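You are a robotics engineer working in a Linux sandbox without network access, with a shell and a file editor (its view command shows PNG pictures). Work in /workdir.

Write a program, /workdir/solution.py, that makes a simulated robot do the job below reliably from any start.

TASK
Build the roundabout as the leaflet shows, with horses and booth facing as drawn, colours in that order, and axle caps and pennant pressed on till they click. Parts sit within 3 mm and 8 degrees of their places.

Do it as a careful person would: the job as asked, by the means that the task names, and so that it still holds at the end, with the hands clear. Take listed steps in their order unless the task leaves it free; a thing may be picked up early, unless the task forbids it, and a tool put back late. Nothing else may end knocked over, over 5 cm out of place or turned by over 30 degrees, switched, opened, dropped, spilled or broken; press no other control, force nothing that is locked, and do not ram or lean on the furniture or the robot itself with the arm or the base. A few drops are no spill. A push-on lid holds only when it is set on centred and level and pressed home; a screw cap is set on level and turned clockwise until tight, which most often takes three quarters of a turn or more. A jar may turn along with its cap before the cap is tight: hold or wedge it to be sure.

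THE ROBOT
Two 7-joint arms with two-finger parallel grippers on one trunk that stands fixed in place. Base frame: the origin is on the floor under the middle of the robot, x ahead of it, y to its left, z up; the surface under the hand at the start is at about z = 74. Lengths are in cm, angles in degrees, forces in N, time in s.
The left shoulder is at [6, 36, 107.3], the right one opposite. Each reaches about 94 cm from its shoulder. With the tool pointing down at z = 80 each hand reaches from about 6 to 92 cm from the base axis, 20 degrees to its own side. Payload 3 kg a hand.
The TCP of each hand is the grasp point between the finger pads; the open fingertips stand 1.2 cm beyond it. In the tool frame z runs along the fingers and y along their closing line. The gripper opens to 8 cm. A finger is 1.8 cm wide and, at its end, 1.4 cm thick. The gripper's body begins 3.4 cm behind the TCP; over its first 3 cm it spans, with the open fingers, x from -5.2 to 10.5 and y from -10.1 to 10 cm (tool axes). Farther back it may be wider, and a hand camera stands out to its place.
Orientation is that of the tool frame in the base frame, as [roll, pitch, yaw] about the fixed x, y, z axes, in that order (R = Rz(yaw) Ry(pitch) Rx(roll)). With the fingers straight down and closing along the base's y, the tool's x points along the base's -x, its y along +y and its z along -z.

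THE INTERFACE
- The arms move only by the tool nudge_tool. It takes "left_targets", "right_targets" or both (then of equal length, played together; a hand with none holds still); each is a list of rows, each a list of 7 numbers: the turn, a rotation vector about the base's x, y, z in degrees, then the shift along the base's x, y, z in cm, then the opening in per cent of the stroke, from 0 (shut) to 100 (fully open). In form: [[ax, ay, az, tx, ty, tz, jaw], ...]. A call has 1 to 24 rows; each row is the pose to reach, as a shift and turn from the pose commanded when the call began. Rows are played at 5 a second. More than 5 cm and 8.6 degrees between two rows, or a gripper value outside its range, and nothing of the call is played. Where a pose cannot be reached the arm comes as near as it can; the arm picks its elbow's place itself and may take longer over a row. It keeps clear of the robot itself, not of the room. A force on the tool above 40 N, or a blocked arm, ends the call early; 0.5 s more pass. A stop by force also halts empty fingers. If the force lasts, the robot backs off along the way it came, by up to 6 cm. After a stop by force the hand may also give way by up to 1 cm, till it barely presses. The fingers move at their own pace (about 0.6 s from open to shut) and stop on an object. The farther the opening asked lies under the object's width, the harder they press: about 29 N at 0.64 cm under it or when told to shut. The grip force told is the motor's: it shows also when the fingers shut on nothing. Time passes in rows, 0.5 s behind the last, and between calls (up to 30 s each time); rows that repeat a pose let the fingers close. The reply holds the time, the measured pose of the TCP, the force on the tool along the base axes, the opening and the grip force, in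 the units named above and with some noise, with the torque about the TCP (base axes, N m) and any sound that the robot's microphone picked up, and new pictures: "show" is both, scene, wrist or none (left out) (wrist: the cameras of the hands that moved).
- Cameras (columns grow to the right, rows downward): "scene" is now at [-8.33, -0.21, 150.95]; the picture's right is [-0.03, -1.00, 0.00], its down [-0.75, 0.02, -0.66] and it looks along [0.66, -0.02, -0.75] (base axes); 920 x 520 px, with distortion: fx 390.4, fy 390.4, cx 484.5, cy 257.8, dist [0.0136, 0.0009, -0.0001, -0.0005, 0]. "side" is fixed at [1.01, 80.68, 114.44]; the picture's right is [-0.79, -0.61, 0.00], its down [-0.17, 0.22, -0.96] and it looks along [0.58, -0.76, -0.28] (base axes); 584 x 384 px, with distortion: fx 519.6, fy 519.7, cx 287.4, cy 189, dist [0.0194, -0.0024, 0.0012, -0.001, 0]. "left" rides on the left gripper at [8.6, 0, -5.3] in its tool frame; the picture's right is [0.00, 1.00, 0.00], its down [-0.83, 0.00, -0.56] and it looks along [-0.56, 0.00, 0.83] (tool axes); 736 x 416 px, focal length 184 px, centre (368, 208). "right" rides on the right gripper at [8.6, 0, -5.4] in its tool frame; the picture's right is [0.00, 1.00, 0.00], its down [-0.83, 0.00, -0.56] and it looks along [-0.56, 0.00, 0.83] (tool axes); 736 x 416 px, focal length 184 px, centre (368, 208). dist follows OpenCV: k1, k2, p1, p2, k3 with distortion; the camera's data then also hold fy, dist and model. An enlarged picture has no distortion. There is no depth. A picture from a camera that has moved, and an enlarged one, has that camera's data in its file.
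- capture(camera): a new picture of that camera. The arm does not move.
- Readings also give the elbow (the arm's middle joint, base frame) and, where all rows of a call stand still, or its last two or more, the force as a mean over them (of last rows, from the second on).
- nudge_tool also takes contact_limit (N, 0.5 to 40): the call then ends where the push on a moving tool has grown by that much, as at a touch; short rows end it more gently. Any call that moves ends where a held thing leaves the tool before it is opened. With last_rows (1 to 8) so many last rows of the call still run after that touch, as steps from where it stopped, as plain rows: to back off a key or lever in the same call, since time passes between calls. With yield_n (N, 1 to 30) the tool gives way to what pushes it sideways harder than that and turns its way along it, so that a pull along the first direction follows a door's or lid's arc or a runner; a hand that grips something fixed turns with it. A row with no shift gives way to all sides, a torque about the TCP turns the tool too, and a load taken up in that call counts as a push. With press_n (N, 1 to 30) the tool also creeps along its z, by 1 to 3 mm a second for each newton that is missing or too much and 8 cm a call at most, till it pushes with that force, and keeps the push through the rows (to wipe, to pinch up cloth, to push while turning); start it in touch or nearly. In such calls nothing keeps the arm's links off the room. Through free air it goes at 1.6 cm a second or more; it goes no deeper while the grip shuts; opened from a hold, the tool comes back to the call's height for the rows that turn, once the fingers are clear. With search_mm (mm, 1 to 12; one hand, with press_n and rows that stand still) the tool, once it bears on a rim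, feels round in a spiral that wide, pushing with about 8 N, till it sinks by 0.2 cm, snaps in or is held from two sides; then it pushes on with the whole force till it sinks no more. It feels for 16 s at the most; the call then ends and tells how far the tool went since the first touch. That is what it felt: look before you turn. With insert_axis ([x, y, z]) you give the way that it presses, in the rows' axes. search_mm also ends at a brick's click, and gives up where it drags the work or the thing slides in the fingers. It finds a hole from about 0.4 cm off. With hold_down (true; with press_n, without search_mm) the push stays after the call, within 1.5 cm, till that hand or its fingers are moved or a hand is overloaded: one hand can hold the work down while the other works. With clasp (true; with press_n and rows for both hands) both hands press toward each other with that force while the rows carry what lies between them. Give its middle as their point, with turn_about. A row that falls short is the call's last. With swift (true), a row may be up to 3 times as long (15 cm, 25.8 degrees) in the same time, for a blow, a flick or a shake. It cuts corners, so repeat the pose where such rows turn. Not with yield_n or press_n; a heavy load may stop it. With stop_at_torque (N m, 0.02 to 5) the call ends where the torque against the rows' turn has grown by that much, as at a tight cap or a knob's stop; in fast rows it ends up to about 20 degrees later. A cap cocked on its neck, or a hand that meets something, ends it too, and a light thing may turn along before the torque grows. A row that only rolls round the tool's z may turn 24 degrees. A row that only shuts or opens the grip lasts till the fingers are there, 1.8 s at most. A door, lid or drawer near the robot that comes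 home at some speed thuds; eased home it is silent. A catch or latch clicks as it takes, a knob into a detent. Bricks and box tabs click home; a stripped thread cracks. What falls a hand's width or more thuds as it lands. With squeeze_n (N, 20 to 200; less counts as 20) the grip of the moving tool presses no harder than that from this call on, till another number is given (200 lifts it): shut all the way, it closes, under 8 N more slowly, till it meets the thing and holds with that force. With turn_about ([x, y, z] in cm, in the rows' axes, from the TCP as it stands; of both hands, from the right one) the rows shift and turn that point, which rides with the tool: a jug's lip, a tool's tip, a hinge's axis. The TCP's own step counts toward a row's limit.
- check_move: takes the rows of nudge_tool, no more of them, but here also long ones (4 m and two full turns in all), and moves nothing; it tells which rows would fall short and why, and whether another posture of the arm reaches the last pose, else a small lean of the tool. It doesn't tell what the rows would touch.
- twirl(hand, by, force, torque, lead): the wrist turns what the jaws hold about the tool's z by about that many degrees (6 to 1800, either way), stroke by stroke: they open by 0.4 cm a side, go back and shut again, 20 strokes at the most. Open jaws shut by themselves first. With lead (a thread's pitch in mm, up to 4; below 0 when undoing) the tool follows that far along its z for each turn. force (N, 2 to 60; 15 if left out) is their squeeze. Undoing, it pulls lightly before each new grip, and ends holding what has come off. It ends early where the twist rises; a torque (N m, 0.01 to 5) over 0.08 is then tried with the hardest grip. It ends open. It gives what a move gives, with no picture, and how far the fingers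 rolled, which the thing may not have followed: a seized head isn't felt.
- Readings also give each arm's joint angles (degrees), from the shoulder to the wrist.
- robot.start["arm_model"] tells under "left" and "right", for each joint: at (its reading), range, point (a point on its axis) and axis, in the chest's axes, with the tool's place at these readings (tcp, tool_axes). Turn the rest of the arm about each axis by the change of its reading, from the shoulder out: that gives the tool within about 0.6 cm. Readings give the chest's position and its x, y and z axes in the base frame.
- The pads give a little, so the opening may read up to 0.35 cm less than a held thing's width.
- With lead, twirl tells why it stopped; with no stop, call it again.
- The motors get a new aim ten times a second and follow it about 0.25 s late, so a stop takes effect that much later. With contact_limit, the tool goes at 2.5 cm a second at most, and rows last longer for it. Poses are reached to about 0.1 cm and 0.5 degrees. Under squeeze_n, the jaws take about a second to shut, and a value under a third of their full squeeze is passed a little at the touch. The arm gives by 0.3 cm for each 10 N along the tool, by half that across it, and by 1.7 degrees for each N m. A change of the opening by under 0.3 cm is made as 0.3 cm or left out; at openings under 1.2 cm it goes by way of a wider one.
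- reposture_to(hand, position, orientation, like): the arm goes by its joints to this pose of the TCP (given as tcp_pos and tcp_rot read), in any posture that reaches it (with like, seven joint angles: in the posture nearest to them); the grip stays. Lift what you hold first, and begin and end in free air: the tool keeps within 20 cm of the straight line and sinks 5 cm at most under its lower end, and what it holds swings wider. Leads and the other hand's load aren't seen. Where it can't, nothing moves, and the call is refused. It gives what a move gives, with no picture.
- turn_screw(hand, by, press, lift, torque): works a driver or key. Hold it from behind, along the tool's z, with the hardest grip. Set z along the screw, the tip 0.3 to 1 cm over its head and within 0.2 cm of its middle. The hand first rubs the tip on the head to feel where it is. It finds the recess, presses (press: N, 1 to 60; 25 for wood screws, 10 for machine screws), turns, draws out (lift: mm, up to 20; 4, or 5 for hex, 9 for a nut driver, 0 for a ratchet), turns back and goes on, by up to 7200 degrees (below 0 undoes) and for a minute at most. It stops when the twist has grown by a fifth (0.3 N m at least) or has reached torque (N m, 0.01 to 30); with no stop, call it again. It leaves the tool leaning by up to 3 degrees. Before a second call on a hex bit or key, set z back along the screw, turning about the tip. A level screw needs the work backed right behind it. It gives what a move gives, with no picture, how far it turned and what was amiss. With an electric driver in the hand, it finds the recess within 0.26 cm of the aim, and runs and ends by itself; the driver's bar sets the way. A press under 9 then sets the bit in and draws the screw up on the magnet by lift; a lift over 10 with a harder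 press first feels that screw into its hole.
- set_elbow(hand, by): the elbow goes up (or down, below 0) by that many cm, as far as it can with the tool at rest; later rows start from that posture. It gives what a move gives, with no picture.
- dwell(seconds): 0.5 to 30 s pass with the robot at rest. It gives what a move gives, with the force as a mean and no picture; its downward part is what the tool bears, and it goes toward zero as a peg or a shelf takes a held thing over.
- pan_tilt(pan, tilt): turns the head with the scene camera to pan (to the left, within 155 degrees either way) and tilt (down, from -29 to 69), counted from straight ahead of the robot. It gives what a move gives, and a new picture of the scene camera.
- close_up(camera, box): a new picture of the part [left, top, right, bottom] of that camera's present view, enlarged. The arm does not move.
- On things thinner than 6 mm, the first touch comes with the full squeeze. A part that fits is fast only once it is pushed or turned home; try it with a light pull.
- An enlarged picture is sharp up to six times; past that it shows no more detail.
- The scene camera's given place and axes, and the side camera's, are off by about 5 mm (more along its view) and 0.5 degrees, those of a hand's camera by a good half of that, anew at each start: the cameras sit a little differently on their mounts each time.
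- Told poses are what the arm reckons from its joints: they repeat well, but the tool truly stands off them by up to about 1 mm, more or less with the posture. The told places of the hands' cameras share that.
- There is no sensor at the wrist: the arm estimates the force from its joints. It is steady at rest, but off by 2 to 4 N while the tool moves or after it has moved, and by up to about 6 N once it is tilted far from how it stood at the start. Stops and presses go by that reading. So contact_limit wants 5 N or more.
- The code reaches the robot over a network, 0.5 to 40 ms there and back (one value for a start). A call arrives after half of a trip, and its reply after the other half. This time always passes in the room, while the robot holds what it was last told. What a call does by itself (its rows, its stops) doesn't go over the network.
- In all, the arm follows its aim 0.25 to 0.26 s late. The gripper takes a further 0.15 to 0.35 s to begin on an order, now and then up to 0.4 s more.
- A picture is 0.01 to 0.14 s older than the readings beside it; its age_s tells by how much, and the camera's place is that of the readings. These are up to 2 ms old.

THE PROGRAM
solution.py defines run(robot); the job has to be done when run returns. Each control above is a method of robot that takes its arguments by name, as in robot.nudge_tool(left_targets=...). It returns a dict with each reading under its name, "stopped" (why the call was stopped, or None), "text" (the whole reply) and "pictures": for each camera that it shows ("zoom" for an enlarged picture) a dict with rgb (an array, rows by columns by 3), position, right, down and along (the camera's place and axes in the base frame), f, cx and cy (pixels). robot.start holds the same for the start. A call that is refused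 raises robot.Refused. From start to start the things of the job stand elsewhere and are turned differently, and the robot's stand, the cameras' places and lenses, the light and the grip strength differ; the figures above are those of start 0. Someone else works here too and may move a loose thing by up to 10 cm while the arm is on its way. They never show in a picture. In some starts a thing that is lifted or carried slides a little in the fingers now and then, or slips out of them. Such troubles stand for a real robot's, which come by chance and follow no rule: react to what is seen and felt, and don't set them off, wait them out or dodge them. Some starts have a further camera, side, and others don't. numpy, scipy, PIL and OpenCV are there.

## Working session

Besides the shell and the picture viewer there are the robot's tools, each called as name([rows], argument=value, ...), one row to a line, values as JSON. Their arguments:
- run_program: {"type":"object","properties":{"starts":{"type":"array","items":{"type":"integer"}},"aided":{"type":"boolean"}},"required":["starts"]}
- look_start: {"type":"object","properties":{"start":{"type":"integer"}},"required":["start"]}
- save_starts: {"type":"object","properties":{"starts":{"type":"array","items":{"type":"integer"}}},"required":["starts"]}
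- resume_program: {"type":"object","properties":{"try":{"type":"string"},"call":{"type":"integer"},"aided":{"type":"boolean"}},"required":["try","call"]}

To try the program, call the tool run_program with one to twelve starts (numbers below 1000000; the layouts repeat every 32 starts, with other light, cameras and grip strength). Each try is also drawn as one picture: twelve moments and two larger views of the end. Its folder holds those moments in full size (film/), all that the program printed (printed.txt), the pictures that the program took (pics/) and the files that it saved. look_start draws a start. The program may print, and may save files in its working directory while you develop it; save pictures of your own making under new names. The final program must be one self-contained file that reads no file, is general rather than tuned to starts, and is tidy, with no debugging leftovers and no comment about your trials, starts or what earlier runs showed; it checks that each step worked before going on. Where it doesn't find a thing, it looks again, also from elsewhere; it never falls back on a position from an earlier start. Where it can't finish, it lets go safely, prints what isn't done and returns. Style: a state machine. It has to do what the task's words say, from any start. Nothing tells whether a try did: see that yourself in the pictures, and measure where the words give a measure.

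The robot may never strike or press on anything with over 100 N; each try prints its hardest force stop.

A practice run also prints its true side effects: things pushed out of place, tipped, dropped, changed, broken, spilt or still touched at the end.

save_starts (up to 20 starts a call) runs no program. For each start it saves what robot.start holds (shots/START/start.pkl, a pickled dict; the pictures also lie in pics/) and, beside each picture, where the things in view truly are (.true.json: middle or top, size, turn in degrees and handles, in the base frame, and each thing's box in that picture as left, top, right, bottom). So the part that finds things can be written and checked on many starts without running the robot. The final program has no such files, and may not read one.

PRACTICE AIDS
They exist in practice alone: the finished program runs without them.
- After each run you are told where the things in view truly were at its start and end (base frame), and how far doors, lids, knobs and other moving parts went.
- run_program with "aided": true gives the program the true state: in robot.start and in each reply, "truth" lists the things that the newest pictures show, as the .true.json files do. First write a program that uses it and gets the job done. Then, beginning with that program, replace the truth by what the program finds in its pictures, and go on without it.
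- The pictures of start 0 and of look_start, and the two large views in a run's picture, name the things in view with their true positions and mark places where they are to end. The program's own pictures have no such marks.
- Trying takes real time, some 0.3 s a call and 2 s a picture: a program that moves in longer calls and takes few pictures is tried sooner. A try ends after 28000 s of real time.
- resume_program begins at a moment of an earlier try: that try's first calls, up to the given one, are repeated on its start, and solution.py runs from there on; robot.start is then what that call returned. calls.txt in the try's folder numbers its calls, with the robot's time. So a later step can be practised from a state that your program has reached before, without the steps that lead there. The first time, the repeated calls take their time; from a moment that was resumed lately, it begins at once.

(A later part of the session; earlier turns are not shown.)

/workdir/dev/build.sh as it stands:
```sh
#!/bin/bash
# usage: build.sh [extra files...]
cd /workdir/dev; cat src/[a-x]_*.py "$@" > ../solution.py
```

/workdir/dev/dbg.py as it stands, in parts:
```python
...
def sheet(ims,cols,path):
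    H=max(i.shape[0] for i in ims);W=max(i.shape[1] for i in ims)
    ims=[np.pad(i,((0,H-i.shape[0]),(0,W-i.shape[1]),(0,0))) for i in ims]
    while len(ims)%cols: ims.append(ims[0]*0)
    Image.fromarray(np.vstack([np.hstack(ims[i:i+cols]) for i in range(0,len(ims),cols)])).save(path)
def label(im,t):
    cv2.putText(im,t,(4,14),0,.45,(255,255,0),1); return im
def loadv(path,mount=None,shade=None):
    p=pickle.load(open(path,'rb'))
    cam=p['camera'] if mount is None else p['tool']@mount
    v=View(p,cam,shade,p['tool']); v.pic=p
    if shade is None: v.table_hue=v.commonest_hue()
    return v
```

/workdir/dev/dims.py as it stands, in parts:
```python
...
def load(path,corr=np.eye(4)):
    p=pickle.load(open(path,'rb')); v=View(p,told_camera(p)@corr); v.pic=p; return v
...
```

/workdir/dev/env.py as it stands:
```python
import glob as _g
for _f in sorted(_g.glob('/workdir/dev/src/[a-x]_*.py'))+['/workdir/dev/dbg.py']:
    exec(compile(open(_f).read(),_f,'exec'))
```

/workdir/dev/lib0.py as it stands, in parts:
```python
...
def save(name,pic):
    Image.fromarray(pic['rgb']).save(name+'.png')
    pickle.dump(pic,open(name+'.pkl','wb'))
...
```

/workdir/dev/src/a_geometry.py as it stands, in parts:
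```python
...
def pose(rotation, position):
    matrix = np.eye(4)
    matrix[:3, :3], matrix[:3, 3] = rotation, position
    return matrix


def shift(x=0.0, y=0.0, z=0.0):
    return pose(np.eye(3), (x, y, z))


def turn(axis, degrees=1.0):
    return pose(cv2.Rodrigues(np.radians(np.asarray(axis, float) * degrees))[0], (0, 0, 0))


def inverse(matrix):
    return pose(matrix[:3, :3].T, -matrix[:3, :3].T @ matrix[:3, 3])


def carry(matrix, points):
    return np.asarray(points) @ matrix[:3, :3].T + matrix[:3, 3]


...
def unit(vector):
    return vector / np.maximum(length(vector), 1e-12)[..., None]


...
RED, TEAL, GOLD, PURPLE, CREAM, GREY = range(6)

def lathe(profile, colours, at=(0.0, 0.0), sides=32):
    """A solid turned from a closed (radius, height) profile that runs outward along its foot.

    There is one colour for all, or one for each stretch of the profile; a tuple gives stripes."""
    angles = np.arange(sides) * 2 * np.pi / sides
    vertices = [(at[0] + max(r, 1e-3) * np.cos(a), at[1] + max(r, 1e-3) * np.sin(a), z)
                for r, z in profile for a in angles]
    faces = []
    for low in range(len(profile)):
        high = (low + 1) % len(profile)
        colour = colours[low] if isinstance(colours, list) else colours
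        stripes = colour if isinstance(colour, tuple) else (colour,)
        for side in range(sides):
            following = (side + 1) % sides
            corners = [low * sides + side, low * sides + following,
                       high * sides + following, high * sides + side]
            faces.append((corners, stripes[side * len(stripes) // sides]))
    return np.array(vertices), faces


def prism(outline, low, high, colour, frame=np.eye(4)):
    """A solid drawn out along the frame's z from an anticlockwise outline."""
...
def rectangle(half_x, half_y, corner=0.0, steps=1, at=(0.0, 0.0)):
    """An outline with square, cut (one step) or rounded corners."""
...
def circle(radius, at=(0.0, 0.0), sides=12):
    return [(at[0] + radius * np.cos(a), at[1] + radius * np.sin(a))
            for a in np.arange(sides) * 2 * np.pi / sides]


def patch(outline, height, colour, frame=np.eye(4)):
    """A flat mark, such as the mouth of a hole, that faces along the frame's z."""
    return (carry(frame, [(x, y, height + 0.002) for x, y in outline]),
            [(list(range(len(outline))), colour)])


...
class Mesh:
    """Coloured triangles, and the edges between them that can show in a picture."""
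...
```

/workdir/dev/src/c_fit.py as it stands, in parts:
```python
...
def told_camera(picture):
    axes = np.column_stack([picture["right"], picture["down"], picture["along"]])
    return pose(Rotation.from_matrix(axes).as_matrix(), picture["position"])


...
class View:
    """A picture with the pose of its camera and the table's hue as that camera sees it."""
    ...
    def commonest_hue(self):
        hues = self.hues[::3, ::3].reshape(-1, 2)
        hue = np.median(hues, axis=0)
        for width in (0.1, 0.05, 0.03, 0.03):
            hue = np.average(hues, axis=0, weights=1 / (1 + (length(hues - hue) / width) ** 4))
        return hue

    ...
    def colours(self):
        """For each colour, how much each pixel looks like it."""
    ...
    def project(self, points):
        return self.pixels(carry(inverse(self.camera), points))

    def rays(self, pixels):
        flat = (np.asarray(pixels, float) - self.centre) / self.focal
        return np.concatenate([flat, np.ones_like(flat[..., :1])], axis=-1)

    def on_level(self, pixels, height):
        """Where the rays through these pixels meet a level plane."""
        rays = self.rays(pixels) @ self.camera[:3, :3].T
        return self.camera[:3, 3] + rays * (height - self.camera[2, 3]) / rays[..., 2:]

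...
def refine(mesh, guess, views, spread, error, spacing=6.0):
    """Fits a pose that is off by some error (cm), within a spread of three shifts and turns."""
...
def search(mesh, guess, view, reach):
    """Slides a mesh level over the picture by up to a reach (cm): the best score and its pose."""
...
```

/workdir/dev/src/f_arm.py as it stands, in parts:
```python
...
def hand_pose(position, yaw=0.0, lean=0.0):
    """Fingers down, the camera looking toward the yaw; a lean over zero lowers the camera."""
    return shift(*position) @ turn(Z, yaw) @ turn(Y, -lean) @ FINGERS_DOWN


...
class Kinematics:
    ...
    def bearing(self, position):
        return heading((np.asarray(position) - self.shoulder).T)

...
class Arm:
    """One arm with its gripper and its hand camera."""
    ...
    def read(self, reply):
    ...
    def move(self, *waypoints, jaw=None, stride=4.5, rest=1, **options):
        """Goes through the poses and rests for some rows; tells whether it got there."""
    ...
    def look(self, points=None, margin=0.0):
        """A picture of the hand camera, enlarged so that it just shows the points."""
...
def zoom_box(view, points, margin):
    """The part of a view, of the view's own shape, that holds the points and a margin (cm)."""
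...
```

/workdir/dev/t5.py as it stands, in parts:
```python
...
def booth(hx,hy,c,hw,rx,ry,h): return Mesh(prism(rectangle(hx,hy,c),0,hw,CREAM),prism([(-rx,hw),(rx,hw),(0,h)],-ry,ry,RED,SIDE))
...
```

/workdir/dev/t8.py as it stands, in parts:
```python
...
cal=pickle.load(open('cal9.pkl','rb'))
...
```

View /workdir/dev/s1.png

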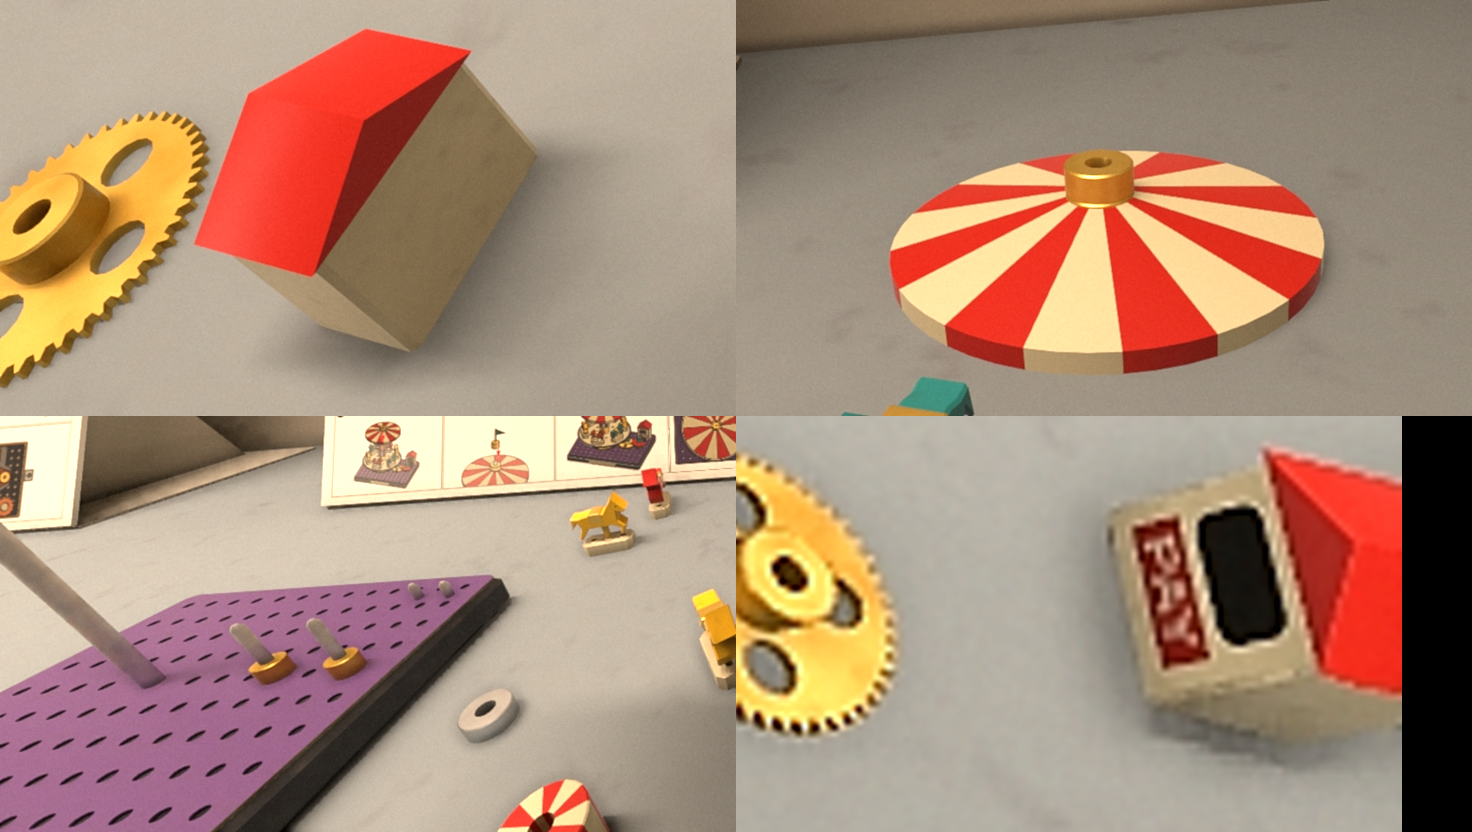

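```bash
cd /workdir/dev; cat > t12.py <<'EOF'
from t8 import *
v=loadv('../runs/009_start0/survey_left0.pkl',cal[0,'left'][0])
m=booth(1.4,1,.1,3.2,1.5,1.1,4.3); T=shift(42.5,-9.6,74)@turn(Z,164); T=refine(m,search(m,T,v,1)[1],[v],[.1,.1,.02,0,0,1],.1)
for x,y in((1133,525),(1178,517),(1210,660),(1163,668),(1195,512),(1255,503),(1287,635),(1228,648)):
    p=np.array([736-(x-736+3750)/6,416-(y-416+1000)/6])-.5
    L=inverse(T)@v.camera; o=L[:3,3]; d=L[:3,:3]@v.rays(p); print(o+d*(-1-o[1])/d[1])
EOF
python t12.py
cat > src/b_parts.py <<'EOF'


# ---------------------------------------------------------------------------------------------
# The kit. A part's origin is the middle of its foot. The base's origin is the foot of the mast,
# with x to the right and y to the back as the leaflet draws it.
# ---------------------------------------------------------------------------------------------

PLATE_HEIGHT, MAST_HEIGHT, AXLE_HEIGHT, PIN_HEIGHT = 2.0, 13.0, 2.8, 0.9
IDLER_AXLE, CRANK_AXLE, BOOTH_PLACE = (5.5, 0.0), (8.6, 0.0), (8.3, 4.4)
DECK_FLOOR, HORSE_RING = 0.2, 4.6
FRONT = turn(X, 90)


def polar(radius, degrees):
    return radius * np.cos(np.radians(degrees)), radius * np.sin(np.radians(degrees))


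def hub(radius, bore, low, high, colour=GOLD, at=(0.0, 0.0)):
    return lathe([(bore, low), (radius, low), (radius, high - 0.045), (radius - 0.045, high),
                  (bore, high)], colour, at)


def pin(radius, low, high, at, colour=GREY):
    return lathe([(0, low), (radius, low), (radius, high - 0.17), (radius / 2, high), (0, high)],
                 colour, at, 12)


def base_mesh():
    outline = rectangle(8.69, 6.0, 0.5, 3, at=(1.7, 0.0))
    holes = [(1.7 + 1.27 * i, 1.27 * j) for i in range(-6, 7) for j in range(-4, 5)
             if j or i not in (-2, -1, 3, 5, 6)]
    return Mesh(prism(outline, -PLATE_HEIGHT, -0.004, GREY), patch(outline, -0.004, PURPLE),
                *(patch(circle(0.21, at, 10), 0, GREY) for at in holes),
                pin(0.3, 0, MAST_HEIGHT, (0, 0)),
                *(hub(0.49, 0.2, 0, 0.78, at=at) for at in (IDLER_AXLE, CRANK_AXLE)),
                *(pin(0.2, 0.78, AXLE_HEIGHT, at) for at in (IDLER_AXLE, CRANK_AXLE)),
                *(pin(0.2, 0, PIN_HEIGHT, np.add(BOOTH_PLACE, (x, 0))) for x in (-0.8, 0.8)))


def gear_mesh(radius, hub_radius, bore, height, holes, hole_radius, hole_ring):
    disc = lathe([(hub_radius, 0), (radius, 0), (radius, 0.24), (hub_radius, 0.24)], GOLD, sides=36)
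    return Mesh(disc, hub(hub_radius, bore, 0, height),
                *(patch(circle(hole_radius, polar(hole_ring, 360 * k / holes), 16), 0.24, GREY)
                  for k in range(holes)))


def deck_mesh():
    floor = lathe([(1.1, 0), (6.2, 0), (6.2, DECK_FLOOR), (5.89, DECK_FLOOR), (1.1, DECK_FLOOR)],
                  [PURPLE, PURPLE, PURPLE, CREAM, CREAM], sides=60)
    pins = [carry(turn(Z, 60 * k), (x, -HORSE_RING, 0))[:2] for k in range(6) for x in (-0.9, 0.9)]
    return Mesh(floor, hub(1.1, 0.35, 0, 2.0), *(pin(0.15, DECK_FLOOR, PIN_HEIGHT, at) for at in pins),
                *(patch(circle(0.22, polar(2.54, 30 * k), 10), DECK_FLOOR, GREY) for k in range(12)))


def horse_mesh(colour):
    body = [(-1.48, 1.21), (-1.3, 1.19), (-0.81, 1.92), (0.62, 1.93), (1.12, 1.62), (1.0, 1.29),
            (1.22, 1.2), (1.39, 1.69), (1.01, 2.08), (1.12, 2.9), (1.52, 2.7), (1.68, 2.81),
            (1.14, 3.53), (1.05, 3.84), (0.85, 3.55), (0.28, 2.74), (-0.74, 2.73), (-1.24, 2.62),
            (-1.62, 2.73), (-1.69, 1.99), (-1.35, 2.5), (-1.16, 2.04)]
    saddle = rectangle(0.39, 0.355, 0.1, at=(-0.21, 2.55))
    return Mesh(prism(rectangle(1.505, 0.705, 0.305), 0, 0.75, CREAM),
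                *(patch(circle(0.185, (x, 0)), 0.75, GREY) for x in (-0.9, 0.9)),
                prism(circle(0.187), 0.75, 1.92, GOLD), prism(body, -0.495, 0.495, colour, FRONT),
                prism(saddle, -0.53, 0.53, GOLD, FRONT))


def booth_mesh():
    return Mesh(prism(rectangle(1.4, 1.0, 0.1), 0, 3.2, CREAM),
                prism([(-1.5, 3.2), (1.5, 3.2), (0, 4.28)], -1.1, 1.1, RED, FRONT),
                patch(rectangle(0.9, 0.55, 0.25, 2, at=(0, 2.3)), 1.0, GREY, FRONT),
                patch(rectangle(1.0, 0.43, at=(0, 0.93)), 1.0, RED, FRONT))


def crank_mesh():
    return Mesh(lathe([(0.25, 0.88), (1.8, 0.88), (1.8, 1.07), (0.25, 1.07)], RED, sides=32),
                lathe([(0.25, 0), (1.26, 0), (1.26, 0.88), (0.25, 0.88)], GREY),
                lathe([(0, 1.07), (0.345, 1.07), (0.345, 2.88), (0.25, 2.98), (0, 2.98)], GREY, (1.345, 0), 16))


def drum_mesh(colour):
    return Mesh(lathe([(0.33, 0), (1.2, 0), (1.2, 2.19), (0.33, 2.19)], (colour, CREAM) * 6))


def canopy_mesh():
    return Mesh(lathe([(0.9, 0), (5.71, 0), (5.71, 0.57), (0.9, 1.8)], (RED, CREAM) * 8, sides=48),
                hub(0.9, 0.34, 1.6, 2.65))


def cap_mesh():
    return Mesh(lathe([(0, 0.85), (0.24, 0.85), (0.24, 0), (0.65, 0), (0.65, 0.93), (0.5, 1.1), (0, 1.1)], TEAL))


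def pennant_mesh():
    knob = [(0, 0.83), (0.35, 0.83), (0.35, 0), (0.695, 0), (0.695, 0.99), (0, 0.99)]
    return Mesh(lathe(knob, GOLD), prism(circle(0.123), 0.99, 3.68, GOLD),
                prism([(0.12, 2.55), (1.7, 3.11), (0.12, 3.63)], -0.02, 0.02, TEAL, FRONT))


@dataclass(eq=False)
class Kind:
    """A kind of part: its looks, the ways it can lie and the ways it can be held."""
    name: str
    mesh: Mesh
    colour: int             # the colour that it is first looked for by
    period: float           # the turn after which it looks the same; 0 for any turn
    pinches: list           # a point, a closing line and a width each
    downs: tuple = ()       # its own directions, other than its foot, that can point down at rest

    @functools.cached_property
    def rests(self):
        """Its poses on a level top: upright first."""
        rests = [np.eye(4)]
        for down in self.downs:
            lying = pose(Rotation.align_vectors([-Z], [unit(np.array(down, float))])[0].as_matrix(), (0, 0, 0))
            rests.append(shift(z=-carry(lying, self.mesh.vertices)[:, 2].min()) @ lying)
        return rests


def round_pinches(height, width, angles=range(0, 180, 15)):
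    return [((0, 0, height), (*polar(1, angle), 0), width) for angle in angles]


def horse_kind(name, colour):
    return Kind(name, horse_mesh(colour), colour, 360, [((0, 0, 2.4), Y, 1.05), ((0, 0, 0.4), X, 3.0)],
                ((0, 1, 0.08), (0, -1, 0.08)))


def drum_kind(name, colour):
    return Kind(name, drum_mesh(colour), colour, 60, round_pinches(1.45, 2.4), (X,))


BASE = base_mesh()
BOOTH = Kind("pay booth", booth_mesh(), RED, 360, [((0, 0, 2.3), Y, 2.0), ((0, 0, 2.3), X, 2.8)],
             ((0, 1, -0.03), (0, -1, -0.03), (1, 0, -0.03), (-1, 0, -0.03)))
COLLAR = Kind("thrust collar", Mesh(hub(0.9, 0.35, 0, 0.8, GREY)), GREY, 0, round_pinches(0.55, 1.8), (X,))
GEAR = Kind("large gear", gear_mesh(3.54, 0.9, 0.35, 2.4, 6, 0.715, 2.165), GOLD, 60, round_pinches(1.7, 1.8))
IDLER = Kind("idler gear", gear_mesh(1.82, 0.65, 0.24, 1.1, 4, 0.373, 1.14), GOLD, 90, round_pinches(0.8, 1.3))
CRANK = Kind("crank wheel", crank_mesh(), RED, 360, round_pinches(0.97, 3.6))
CAP = Kind("axle cap", cap_mesh(), TEAL, 0, round_pinches(0.6, 1.3), (X, Z))
DECK = Kind("deck", deck_mesh(), GOLD, 60, round_pinches(1.4, 2.2))
RED_HORSE = horse_kind("red horse", RED)
TEAL_HORSE = horse_kind("teal horse", TEAL)
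YELLOW_HORSE = horse_kind("yellow horse", GOLD)
PURPLE_DRUM = drum_kind("purple drum", PURPLE)
RED_DRUM = drum_kind("red drum", RED)
CANOPY = Kind("canopy", canopy_mesh(), GOLD, 45, round_pinches(2.35, 1.8))
PENNANT = Kind("pennant", pennant_mesh(), GOLD, 360, round_pinches(0.6, 1.4, range(0, 180, 15)),
               ((0.41, 0.91, 0), (0.41, -0.91, 0)))
EOF
sed -i 's/def lathe(profile, colours, at=(0.0, 0.0), sides=32)/def lathe(profile, colours, at=(0.0, 0.0), sides=24)/' src/a_geometry.py
python - <<'EOF'
import time; t=time.time()
from env import *
print(time.time()-t,[ (k.name,len(k.mesh.triangles)) for k in globals().values() if isinstance(k,Kind)],len(BASE.triangles))
p=pickle.load(open('../runs/009_start0/scene.pkl','rb')); print({k:v for k,v in p.items() if k!='rgb'})
st=pickle.load(open('../shots/0/start.pkl','rb')); print({k:v for k,v in st['pictures']['scene'].items() if k!='rgb'})
EOF
```

```text
[-1.058 -1.     0.424]
[-0.989 -1.     1.297]
[ 1.003 -1.     1.303]
[ 0.976 -1.     0.425]
[-0.99  -1.     1.624]
[-0.881 -1.     2.701]
[ 0.897 -1.     2.704]
[ 0.899 -1.     1.664]
0.4440164566040039 [('pay booth', 48), ('thrust collar', 240), ('large gear', 612), ('idler gear', 584), ('crank wheel', 544), ('axle cap', 240), ('deck', 1800), ('red horse', 204), ('teal horse', 204), ('yellow horse', 204), ('purple drum', 192), ('red drum', 192), ('canopy', 624), ('pennant', 244)] 1882
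{'position': array([ -8.33,  -0.21, 150.95]), 'right': array([-0.026, -1.   ,  0.   ]), 'down': array([-0.749,  0.02 , -0.662]), 'along': array([ 0.662, -0.017, -0.749]), 'f': 674.9, 'cx': 399.2, 'cy': 272.1, 'age_s': 0.081}
{'position': array([ -8.33,  -0.21, 150.95]), 'right': array([-0.026, -1.   ,  0.   ]), 'down': array([-0.749,  0.019, -0.662]), 'along': array([ 0.662, -0.017, -0.749]), 'f': 390.4, 'cx': 484.5, 'cy': 257.8, 'fy': 390.4, 'dist': array([ 0.014,  0.001, -0.   , -0.001,  0.   ]), 'model': 'radial', 'age_s': 0.104}
```

```bash
cd /workdir/dev; python - <<'EOF'
s=open('src/b_parts.py').read()
s=s.replace("rectangle(0.9, 0.55, 0.25, 2, at=(0, 2.3))","rectangle(0.95, 0.54, 0.25, 2, at=(0, 2.17))").replace("rectangle(1.0, 0.43, at=(0, 0.93))","rectangle(1.0, 0.44, at=(0, 0.86))")
open('src/b_parts.py','w').write(s)
EOF
cat > src/d_scene.py <<'EOF'


def scene_view(robot):
    """The table as the head sees it, put together from enlarged pictures."""
    wide = robot.pan_tilt(pan=0, tilt=45)["pictures"]["scene"]
    camera, zoom = told_camera(wide), 3.6
    whole = View(wide, camera)
    corners = whole.project([(x, y, TABLE_HEIGHT) for x in (24, 104) for y in (-62, 54)])
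    low, high = np.maximum(corners.min(0), 0), np.minimum(corners.max(0), whole.size)
    centre = (whole.centre - low) * zoom
    size = ((high - low) * zoom).astype(int)
    rgb, tile = np.zeros((size[1], size[0], 3), np.uint8), whole.size / zoom
    counts = np.ceil((high - low + 8) / (tile - 8)).astype(int)
    for corner in itertools.product(*map(np.linspace, low - 4, high + 4 - tile, counts)):
        corner = np.clip(corner, 0, whole.size - tile)
        box = [int(round(edge)) for edge in (*corner, *(corner + tile))]
        piece = View(robot.close_up(camera="scene", box=box)["pictures"]["zoom"], camera)
        ratio = whole.focal * zoom / piece.focal
        warp = np.column_stack([ratio * np.eye(2), centre - ratio * piece.centre])
        cv2.warpAffine(piece.rgb, warp, tuple(size), rgb, cv2.INTER_CUBIC, cv2.BORDER_TRANSPARENT)
    view = View(dict(rgb=rgb, f=whole.focal * zoom, cx=centre[0] + 0.5, cy=centre[1] + 0.5), camera)
    view.table_hue = view.commonest_hue()
    return view
EOF
sed -i 's/^PLATE_HEIGHT, MAST_HEIGHT/TABLE_HEIGHT = 74.0\nPLATE_HEIGHT, MAST_HEIGHT/' src/b_parts.py
cat > x_collect.py <<'EOF'

import pickle
def keep(name,v,arm=None):
    d=dict(rgb=v.rgb,f=v.focal,cx=v.centre[0]+.5,cy=v.centre[1]+.5,camera=v.camera,tool=v.tool)
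    if arm: d.update(opening=arm.opening,side=arm.side,joints=arm.joints,told_mount=arm.told_mount)
    pickle.dump(d,open(name+'.pkl','wb'))
def run(robot):
    L,R=Arm(robot,'left'),Arm(robot,'right')
    park={L:hand_pose((40,37,122)),R:hand_pose((40,-37,122))}
    for A in(L,R): A.move(park[A])
    v=scene_view(robot); keep('scene',v)
    m=(v.colours[PURPLE]>.5).astype(np.uint8)
    n,lab,st,cen=cv2.connectedComponentsWithStats(cv2.morphologyEx(m,cv2.MORPH_OPEN,np.ones((3,3))))
    k=1+st[1:,4].argmax(); c=v.on_level(cen[k],76.0)
    w=View(robot.capture(camera='scene')['pictures']['scene'],v.camera)
    keep('leaflet',View(robot.close_up(camera='scene',box=zoom_box(w,[c+(18,-22,-2),c+(18,22,-2),c+(32,0,22)],1))['pictures']['zoom'],v.camera))
    for A in(L,R):
        b=A.kinematics.bearing(c); corners=[c+(dx,dy,0) for dx in(-6,6) for dy in(-9,9)]
        A.move(hand_pose(c*(1,1,0)+(-15,park[A][1,3]/2,104),b))
        for i,(dy,lean) in enumerate(((-75,0),(0,18),(75,0),(0,-18))):
            at=c+8*unit((A.kinematics.shoulder-c)*(1,1,0)); at[2]=94
            A.move(hand_pose(at,b+dy,lean),rest=2)
            keep(f'cal_{A.side}{i}',A.look(corners,0.5),A)
        keep(f'wide_{A.side}',A.look(),A)
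        A.move(hand_pose(c*(1,1,0)+(-15,park[A][1,3]/2,104),b),park[A])
EOF
./build.sh x_collect.py
```

```text
(no output)
```

run_program(starts=[3,4,5,6,7,20], aided=true)

```text
start 3: the program ran to its end; ended at 41 s after 33 calls; force stops 0; side effects: none; picture: runs/011_start3/film.png
truly, at the start (base frame, cm): thrust collar middle [44.5, -11.1, 74.4], turned -14.0 degrees; large gear middle [54.6, 22.3, 75.2], turned 141.0 degrees; idler gear middle [53.0, 1.7, 74.5], turned -167.0 degrees; red crank wheel middle [44.9, -1.1, 75.5], turned 178.0 degrees; pay booth middle [64.6, -11.4, 76.1], turned -164.0 degrees; roundabout deck middle [71.0, 24.9, 75.0], turned 9.0 degrees; red horse middle [65.6, -16.9, 75.9], turned 12.0 degrees; teal horse middle [71.8, -17.2, 75.9], turned -23.0 degrees; yellow horse middle [76.3, 2.6, 75.9], turned 130.0 degrees; red horse middle [50.6, -18.5, 75.9], turned -89.0 degrees; teal horse middle [49.6, 9.6, 75.9], turned 29.0 degrees; yellow horse middle [61.0, -28.5, 75.9], turned 15.0 degrees; purple striped drum middle [75.5, -4.9, 75.1], turned 148.0 degrees; red striped drum middle [68.8, -28.9, 75.1], turned 51.0 degrees; striped canopy middle [79.4, -37.0, 75.3], turned -82.0 degrees; axle cap middle [56.1, -30.6, 74.5], turned 76.0 degrees
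truly, at the end (base frame, cm): thrust collar middle [44.5, -11.1, 74.4], turned -14.0 degrees; large gear middle [54.6, 22.3, 75.2], turned 141.0 degrees; idler gear middle [53.0, 1.7, 74.5], turned -167.0 degrees; red crank wheel middle [44.9, -1.1, 75.5], turned 178.0 degrees; pay booth middle [64.6, -11.4, 76.1], turned -164.0 degrees; roundabout deck middle [71.0, 24.9, 75.0], turned 9.0 degrees; red horse middle [65.6, -16.9, 75.9], turned 12.0 degrees; teal horse middle [71.8, -17.2, 75.9], turned -23.0 degrees; yellow horse middle [76.3, 2.6, 75.9], turned 130.0 degrees; red horse middle [50.6, -18.5, 75.9], turned -89.0 degrees; teal horse middle [49.6, 9.6, 75.9], turned 29.0 degrees; yellow horse middle [61.0, -28.5, 75.9], turned 15.0 degrees; purple striped drum middle [75.5, -4.9, 75.1], turned 148.0 degrees; red striped drum middle [68.8, -28.9, 75.1], turned 51.0 degrees; striped canopy middle [79.4, -37.0, 75.3], turned -82.0 degrees; axle cap middle [56.1, -30.6, 74.5], turned 76.0 degrees

start 4: the program ran to its end; ended at 40 s after 31 calls; force stops 0; side effects: none; picture: runs/011_start4/film.png
truly, at the start (base frame, cm): thrust collar middle [47.2, 17.6, 74.4], turned -161.0 degrees; large gear middle [53.2, 28.2, 75.2], turned 19.0 degrees; idler gear middle [74.9, -19.7, 74.5], turned 168.0 degrees; red crank wheel middle [51.6, -14.4, 75.5], turned -128.0 degrees; pay booth middle [57.4, -14.2, 76.1], turned 83.0 degrees; roundabout deck middle [74.2, 30.4, 75.0], turned -70.0 degrees; red horse middle [51.5, -8.5, 75.9], turned -158.0 degrees; teal horse middle [74.2, -4.2, 75.9], turned 155.0 degrees; yellow horse middle [79.6, 1.8, 75.9], turned 82.0 degrees; red horse middle [52.9, 10.0, 75.9], turned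 125.0 degrees; teal horse middle [46.5, 0.4, 75.9], turned -149.0 degrees; yellow horse middle [74.6, 1.3, 75.9], turned 1.0 degrees; purple striped drum middle [66.9, -14.4, 75.1], turned 73.0 degrees; red striped drum middle [75.9, -12.1, 75.1], turned -97.0 degrees; striped canopy middle [74.2, -35.1, 75.3], turned -179.0 degrees; axle cap middle [55.1, 18.8, 74.5], turned 75.0 degrees
truly, at the end (base frame, cm): thrust collar middle [47.2, 17.6, 74.4], turned -161.0 degrees; large gear middle [53.2, 28.2, 75.2], turned 19.0 degrees; idler gear middle [74.9, -19.7, 74.5], turned 168.0 degrees; red crank wheel middle [51.6, -14.4, 75.5], turned -128.0 degrees; pay booth middle [57.4, -14.2, 76.1], turned 83.0 degrees; roundabout deck middle [74.2, 30.4, 75.0], turned -70.0 degrees; red horse middle [51.5, -8.5, 75.9], turned -158.0 degrees; teal horse middle [74.2, -4.2, 75.9], turned 155.0 degrees; yellow horse middle [79.6, 1.8, 75.9], turned 82.0 degrees; red horse middle [52.9, 10.0, 75.9], turned 125.0 degrees; teal horse middle [46.5, 0.4, 75.9], turned -149.0 degrees; yellow horse middle [74.6, 1.3, 75.9], turned 1.0 degrees; purple striped drum middle [66.9, -14.4, 75.1], turned 73.0 degrees; red striped drum middle [75.9, -12.1, 75.1], turned -97.0 degrees; striped canopy middle [74.2, -35.1, 75.3], turned -179.0 degrees; axle cap middle [55.1, 18.8, 74.5], turned 75.0 degrees

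start 5: the program ran to its end; ended at 41 s after 33 calls; force stops 0; side effects: none; picture: runs/011_start5/film.png
truly, at the start (base frame, cm): thrust collar middle [81.6, 13.6, 74.4], turned 8.0 degrees; large gear middle [54.5, 4.2, 75.2], turned -83.0 degrees; idler gear middle [48.8, 13.0, 74.5], turned 166.0 degrees; red crank wheel middle [66.8, -17.0, 75.5], turned 4.0 degrees; pay booth middle [77.4, -39.2, 76.1], turned -4.0 degrees; roundabout deck middle [66.4, 25.5, 75.0], turned 102.0 degrees; red horse middle [81.6, -14.5, 75.9], turned 128.0 degrees; teal horse middle [52.6, -23.2, 75.9], turned -107.0 degrees; yellow horse middle [68.6, -25.6, 75.9], turned -158.0 degrees; red horse middle [74.8, -22.7, 75.9], turned 43.0 degrees; teal horse middle [80.5, -2.2, 75.9], turned 5.0 degrees; yellow horse middle [56.7, -3.4, 75.9], turned -4.0 degrees; purple striped drum middle [76.2, -12.2, 75.1], turned -83.0 degrees; red striped drum middle [67.5, -34.9, 75.1], turned -15.0 degrees; striped canopy middle [93.0, -33.5, 75.3], turned -10.0 degrees; axle cap middle [72.0, -13.8, 74.5], turned 1.0 degrees
truly, at the end (base frame, cm): thrust collar middle [81.6, 13.6, 74.4], turned 8.0 degrees; large gear middle [54.5, 4.2, 75.2], turned -83.0 degrees; idler gear middle [48.8, 13.0, 74.5], turned 166.0 degrees; red crank wheel middle [66.8, -17.0, 75.5], turned 4.0 degrees; pay booth middle [77.4, -39.2, 76.1], turned -4.0 degrees; roundabout deck middle [66.4, 25.5, 75.0], turned 102.0 degrees; red horse middle [81.6, -14.5, 75.9], turned 128.0 degrees; teal horse middle [52.6, -23.2, 75.9], turned -107.0 degrees; yellow horse middle [68.6, -25.6, 75.9], turned -158.0 degrees; red horse middle [74.8, -22.7, 75.9], turned 43.0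 degrees; teal horse middle [80.5, -2.2, 75.9], turned 5.0 degrees; yellow horse middle [56.7, -3.4, 75.9], turned -4.0 degrees; purple striped drum middle [76.2, -12.2, 75.1], turned -83.0 degrees; red striped drum middle [67.5, -34.9, 75.1], turned -15.0 degrees; striped canopy middle [93.0, -33.5, 75.3], turned -10.0 degrees; axle cap middle [72.0, -13.8, 74.5], turned 1.0 degrees

start 6: the program ran to its end; ended at 40 s after 33 calls; force stops 0; side effects: none; picture: runs/011_start6/film.png
truly, at the start (base frame, cm): thrust collar middle [65.1, 26.7, 74.4], turned -79.0 degrees; large gear middle [50.4, 8.5, 75.2], turned 115.0 degrees; idler gear middle [52.6, -5.3, 74.5], turned -41.0 degrees; red crank wheel middle [66.9, -19.2, 75.5], turned 140.0 degrees; pay booth middle [85.7, -2.7, 76.1], turned 46.0 degrees; roundabout deck middle [78.8, 24.4, 75.0], turned -15.0 degrees; red horse middle [58.9, -11.9, 75.9], turned 69.0 degrees; teal horse middle [76.9, -17.9, 75.9], turned 159.0 degrees; yellow horse middle [49.2, -19.9, 75.9], turned -6.0 degrees; red horse middle [80.3, -6.8, 75.9], turned 162.0 degrees; teal horse middle [60.0, -29.3, 75.9], turned -164.0 degrees; yellow horse middle [70.0, -12.3, 75.9], turned 96.0 degrees; purple striped drum middle [59.2, -4.2, 75.1], turned -135.0 degrees; red striped drum middle [81.7, 5.1, 75.1], turned 131.0 degrees; striped canopy middle [89.0, -39.2, 75.3], turned 81.0 degrees; axle cap middle [64.7, 15.2, 74.5], turned -17.0 degrees
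truly, at the end (base frame, cm): thrust collar middle [65.1, 26.7, 74.4], turned -79.0 degrees; large gear middle [50.4, 8.5, 75.2], turned 115.0 degrees; idler gear middle [52.6, -5.3, 74.5], turned -41.0 degrees; red crank wheel middle [66.9, -19.2, 75.5], turned 140.0 degrees; pay booth middle [85.7, -2.7, 76.1], turned 46.0 degrees; roundabout deck middle [78.8, 24.4, 75.0], turned -15.0 degrees; red horse middle [58.9, -11.9, 75.9], turned 69.0 degrees; teal horse middle [76.9, -17.9, 75.9], turned 159.0 degrees; yellow horse middle [49.2, -19.9, 75.9], turned -6.0 degrees; red horse middle [80.3, -6.8, 75.9], turned 162.0 degrees; teal horse middle [60.0, -29.3, 75.9], turned -164.0 degrees; yellow horse middle [70.0, -12.3, 75.9], turned 96.0 degrees; purple striped drum middle [59.2, -4.2, 75.1], turned -135.0 degrees; red striped drum middle [81.7, 5.1, 75.1], turned 131.0 degrees; striped canopy middle [89.0, -39.2, 75.3], turned 81.0 degrees; axle cap middle [64.7, 15.2, 74.5], turned -17.0 degrees

start 7: the program ran to its end; ended at 40 s after 33 calls; force stops 0; side effects: none; picture: runs/011_start7/film.png
truly, at the start (base frame, cm): thrust collar middle [79.2, 7.4, 74.4], turned -154.0 degrees; large gear middle [62.0, 33.0, 75.2], turned 84.0 degrees; idler gear middle [73.0, -9.9, 74.5], turned -98.0 degrees; red crank wheel middle [76.8, -16.9, 75.5], turned 86.0 degrees; pay booth middle [82.4, -17.9, 76.1], turned 75.0 degrees; roundabout deck middle [76.6, 25.4, 75.0], turned -36.0 degrees; red horse middle [57.2, 3.4, 75.9], turned -43.0 degrees; teal horse middle [82.6, -2.3, 75.9], turned 102.0 degrees; yellow horse middle [47.8, 1.6, 75.9], turned -146.0 degrees; red horse middle [44.3, -3.8, 75.9], turned 59.0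 degrees; teal horse middle [57.4, -17.4, 75.9], turned -23.0 degrees; yellow horse middle [49.5, -12.1, 75.9], turned -170.0 degrees; purple striped drum middle [61.1, 18.7, 75.1], turned -69.0 degrees; red striped drum middle [90.8, -25.9, 75.1], turned 111.0 degrees; striped canopy middle [85.3, -37.5, 75.3], turned 33.0 degrees; axle cap middle [81.3, 12.3, 74.5], turned 153.0 degrees
truly, at the end (base frame, cm): thrust collar middle [79.2, 7.4, 74.4], turned -154.0 degrees; large gear middle [62.0, 33.0, 75.2], turned 84.0 degrees; idler gear middle [73.0, -9.9, 74.5], turned -98.0 degrees; red crank wheel middle [76.8, -16.9, 75.5], turned 86.0 degrees; pay booth middle [82.4, -17.9, 76.1], turned 75.0 degrees; roundabout deck middle [76.6, 25.4, 75.0], turned -36.0 degrees; red horse middle [57.2, 3.4, 75.9], turned -43.0 degrees; teal horse middle [82.6, -2.3, 75.9], turned 102.0 degrees; yellow horse middle [47.8, 1.6, 75.9], turned -146.0 degrees; red horse middle [44.3, -3.8, 75.9], turned 59.0 degrees; teal horse middle [57.4, -17.4, 75.9], turned -23.0 degrees; yellow horse middle [49.5, -12.1, 75.9], turned -170.0 degrees; purple striped drum middle [61.1, 18.7, 75.1], turned -69.0 degrees; red striped drum middle [90.8, -25.9, 75.1], turned 111.0 degrees; striped canopy middle [85.3, -37.5, 75.3], turned 33.0 degrees; axle cap middle [81.3, 12.3, 74.5], turned 153.0 degrees

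start 20: the program ran to its end; ended at 41 s after 33 calls; force stops 0; side effects: none; picture: runs/011_start20/film.png
truly, at the start (base frame, cm): thrust collar middle [71.9, 18.1, 74.4], turned 9.0 degrees; large gear middle [60.3, 25.5, 75.2], turned 103.0 degrees; idler gear middle [72.0, -8.3, 74.5], turned -62.0 degrees; red crank wheel middle [45.3, -14.6, 75.5], turned -86.0 degrees; pay booth middle [59.2, 11.4, 76.1], turned -174.0 degrees; roundabout deck middle [75.6, 29.4, 75.0], turned 86.0 degrees; red horse middle [81.5, -14.4, 75.9], turned 15.0 degrees; teal horse middle [60.4, -4.2, 75.9], turned -100.0 degrees; yellow horse middle [63.0, -19.5, 75.9], turned -150.0 degrees; red horse middle [56.4, 16.6, 75.9], turned 33.0 degrees; teal horse middle [74.5, -18.5, 75.9], turned -88.0 degrees; yellow horse middle [83.1, -9.8, 75.9], turned 162.0 degrees; purple striped drum middle [52.7, 6.6, 75.1], turned -134.0 degrees; red striped drum middle [61.7, -30.4, 75.1], turned 35.0 degrees; striped canopy middle [80.3, -35.7, 75.3], turned -164.0 degrees; axle cap middle [52.2, -4.0, 74.5], turned 56.0 degrees
truly, at the end (base frame, cm): thrust collar middle [71.9, 18.1, 74.4], turned 9.0 degrees; large gear middle [60.3, 25.5, 75.2], turned 103.0 degrees; idler gear middle [72.0, -8.3, 74.5], turned -62.0 degrees; red crank wheel middle [45.3, -14.6, 75.5], turned -86.0 degrees; pay booth middle [59.2, 11.4, 76.1], turned -174.0 degrees; roundabout deck middle [75.6, 29.4, 75.0], turned 86.0 degrees; red horse middle [81.5, -14.4, 75.9], turned 15.0 degrees; teal horse middle [60.4, -4.2, 75.9], turned -100.0 degrees; yellow horse middle [63.0, -19.5, 75.9], turned -150.0 degrees; red horse middle [56.4, 16.6, 75.9], turned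 33.0 degrees; teal horse middle [74.5, -18.5, 75.9], turned -88.0 degrees; yellow horse middle [83.1, -9.8, 75.9], turned 162.0 degrees; purple striped drum middle [52.7, 6.6, 75.1], turned -134.0 degrees; red striped drum middle [61.7, -30.4, 75.1], turned 35.0 degrees; striped canopy middle [80.3, -35.7, 75.3], turned -164.0 degrees; axle cap middle [52.2, -4.0, 74.5], turned 56.0 degrees
```

```bash
cd /workdir/dev; cat > v1.py <<'EOF'
from env import *
ims=[label(loadv(f'../runs/011_start{s}/leaflet.pkl').rgb[:,120:800].copy(),str(s)) for s in(3,4,5,6,7,20)]
sheet(ims,3,'s1.png')
v=loadv('../runs/011_start20/scene.pkl'); print(v.size); Image.fromarray(v.rgb).save('s2.png')
EOF
python v1.py
```

```text
[1998  798]
```

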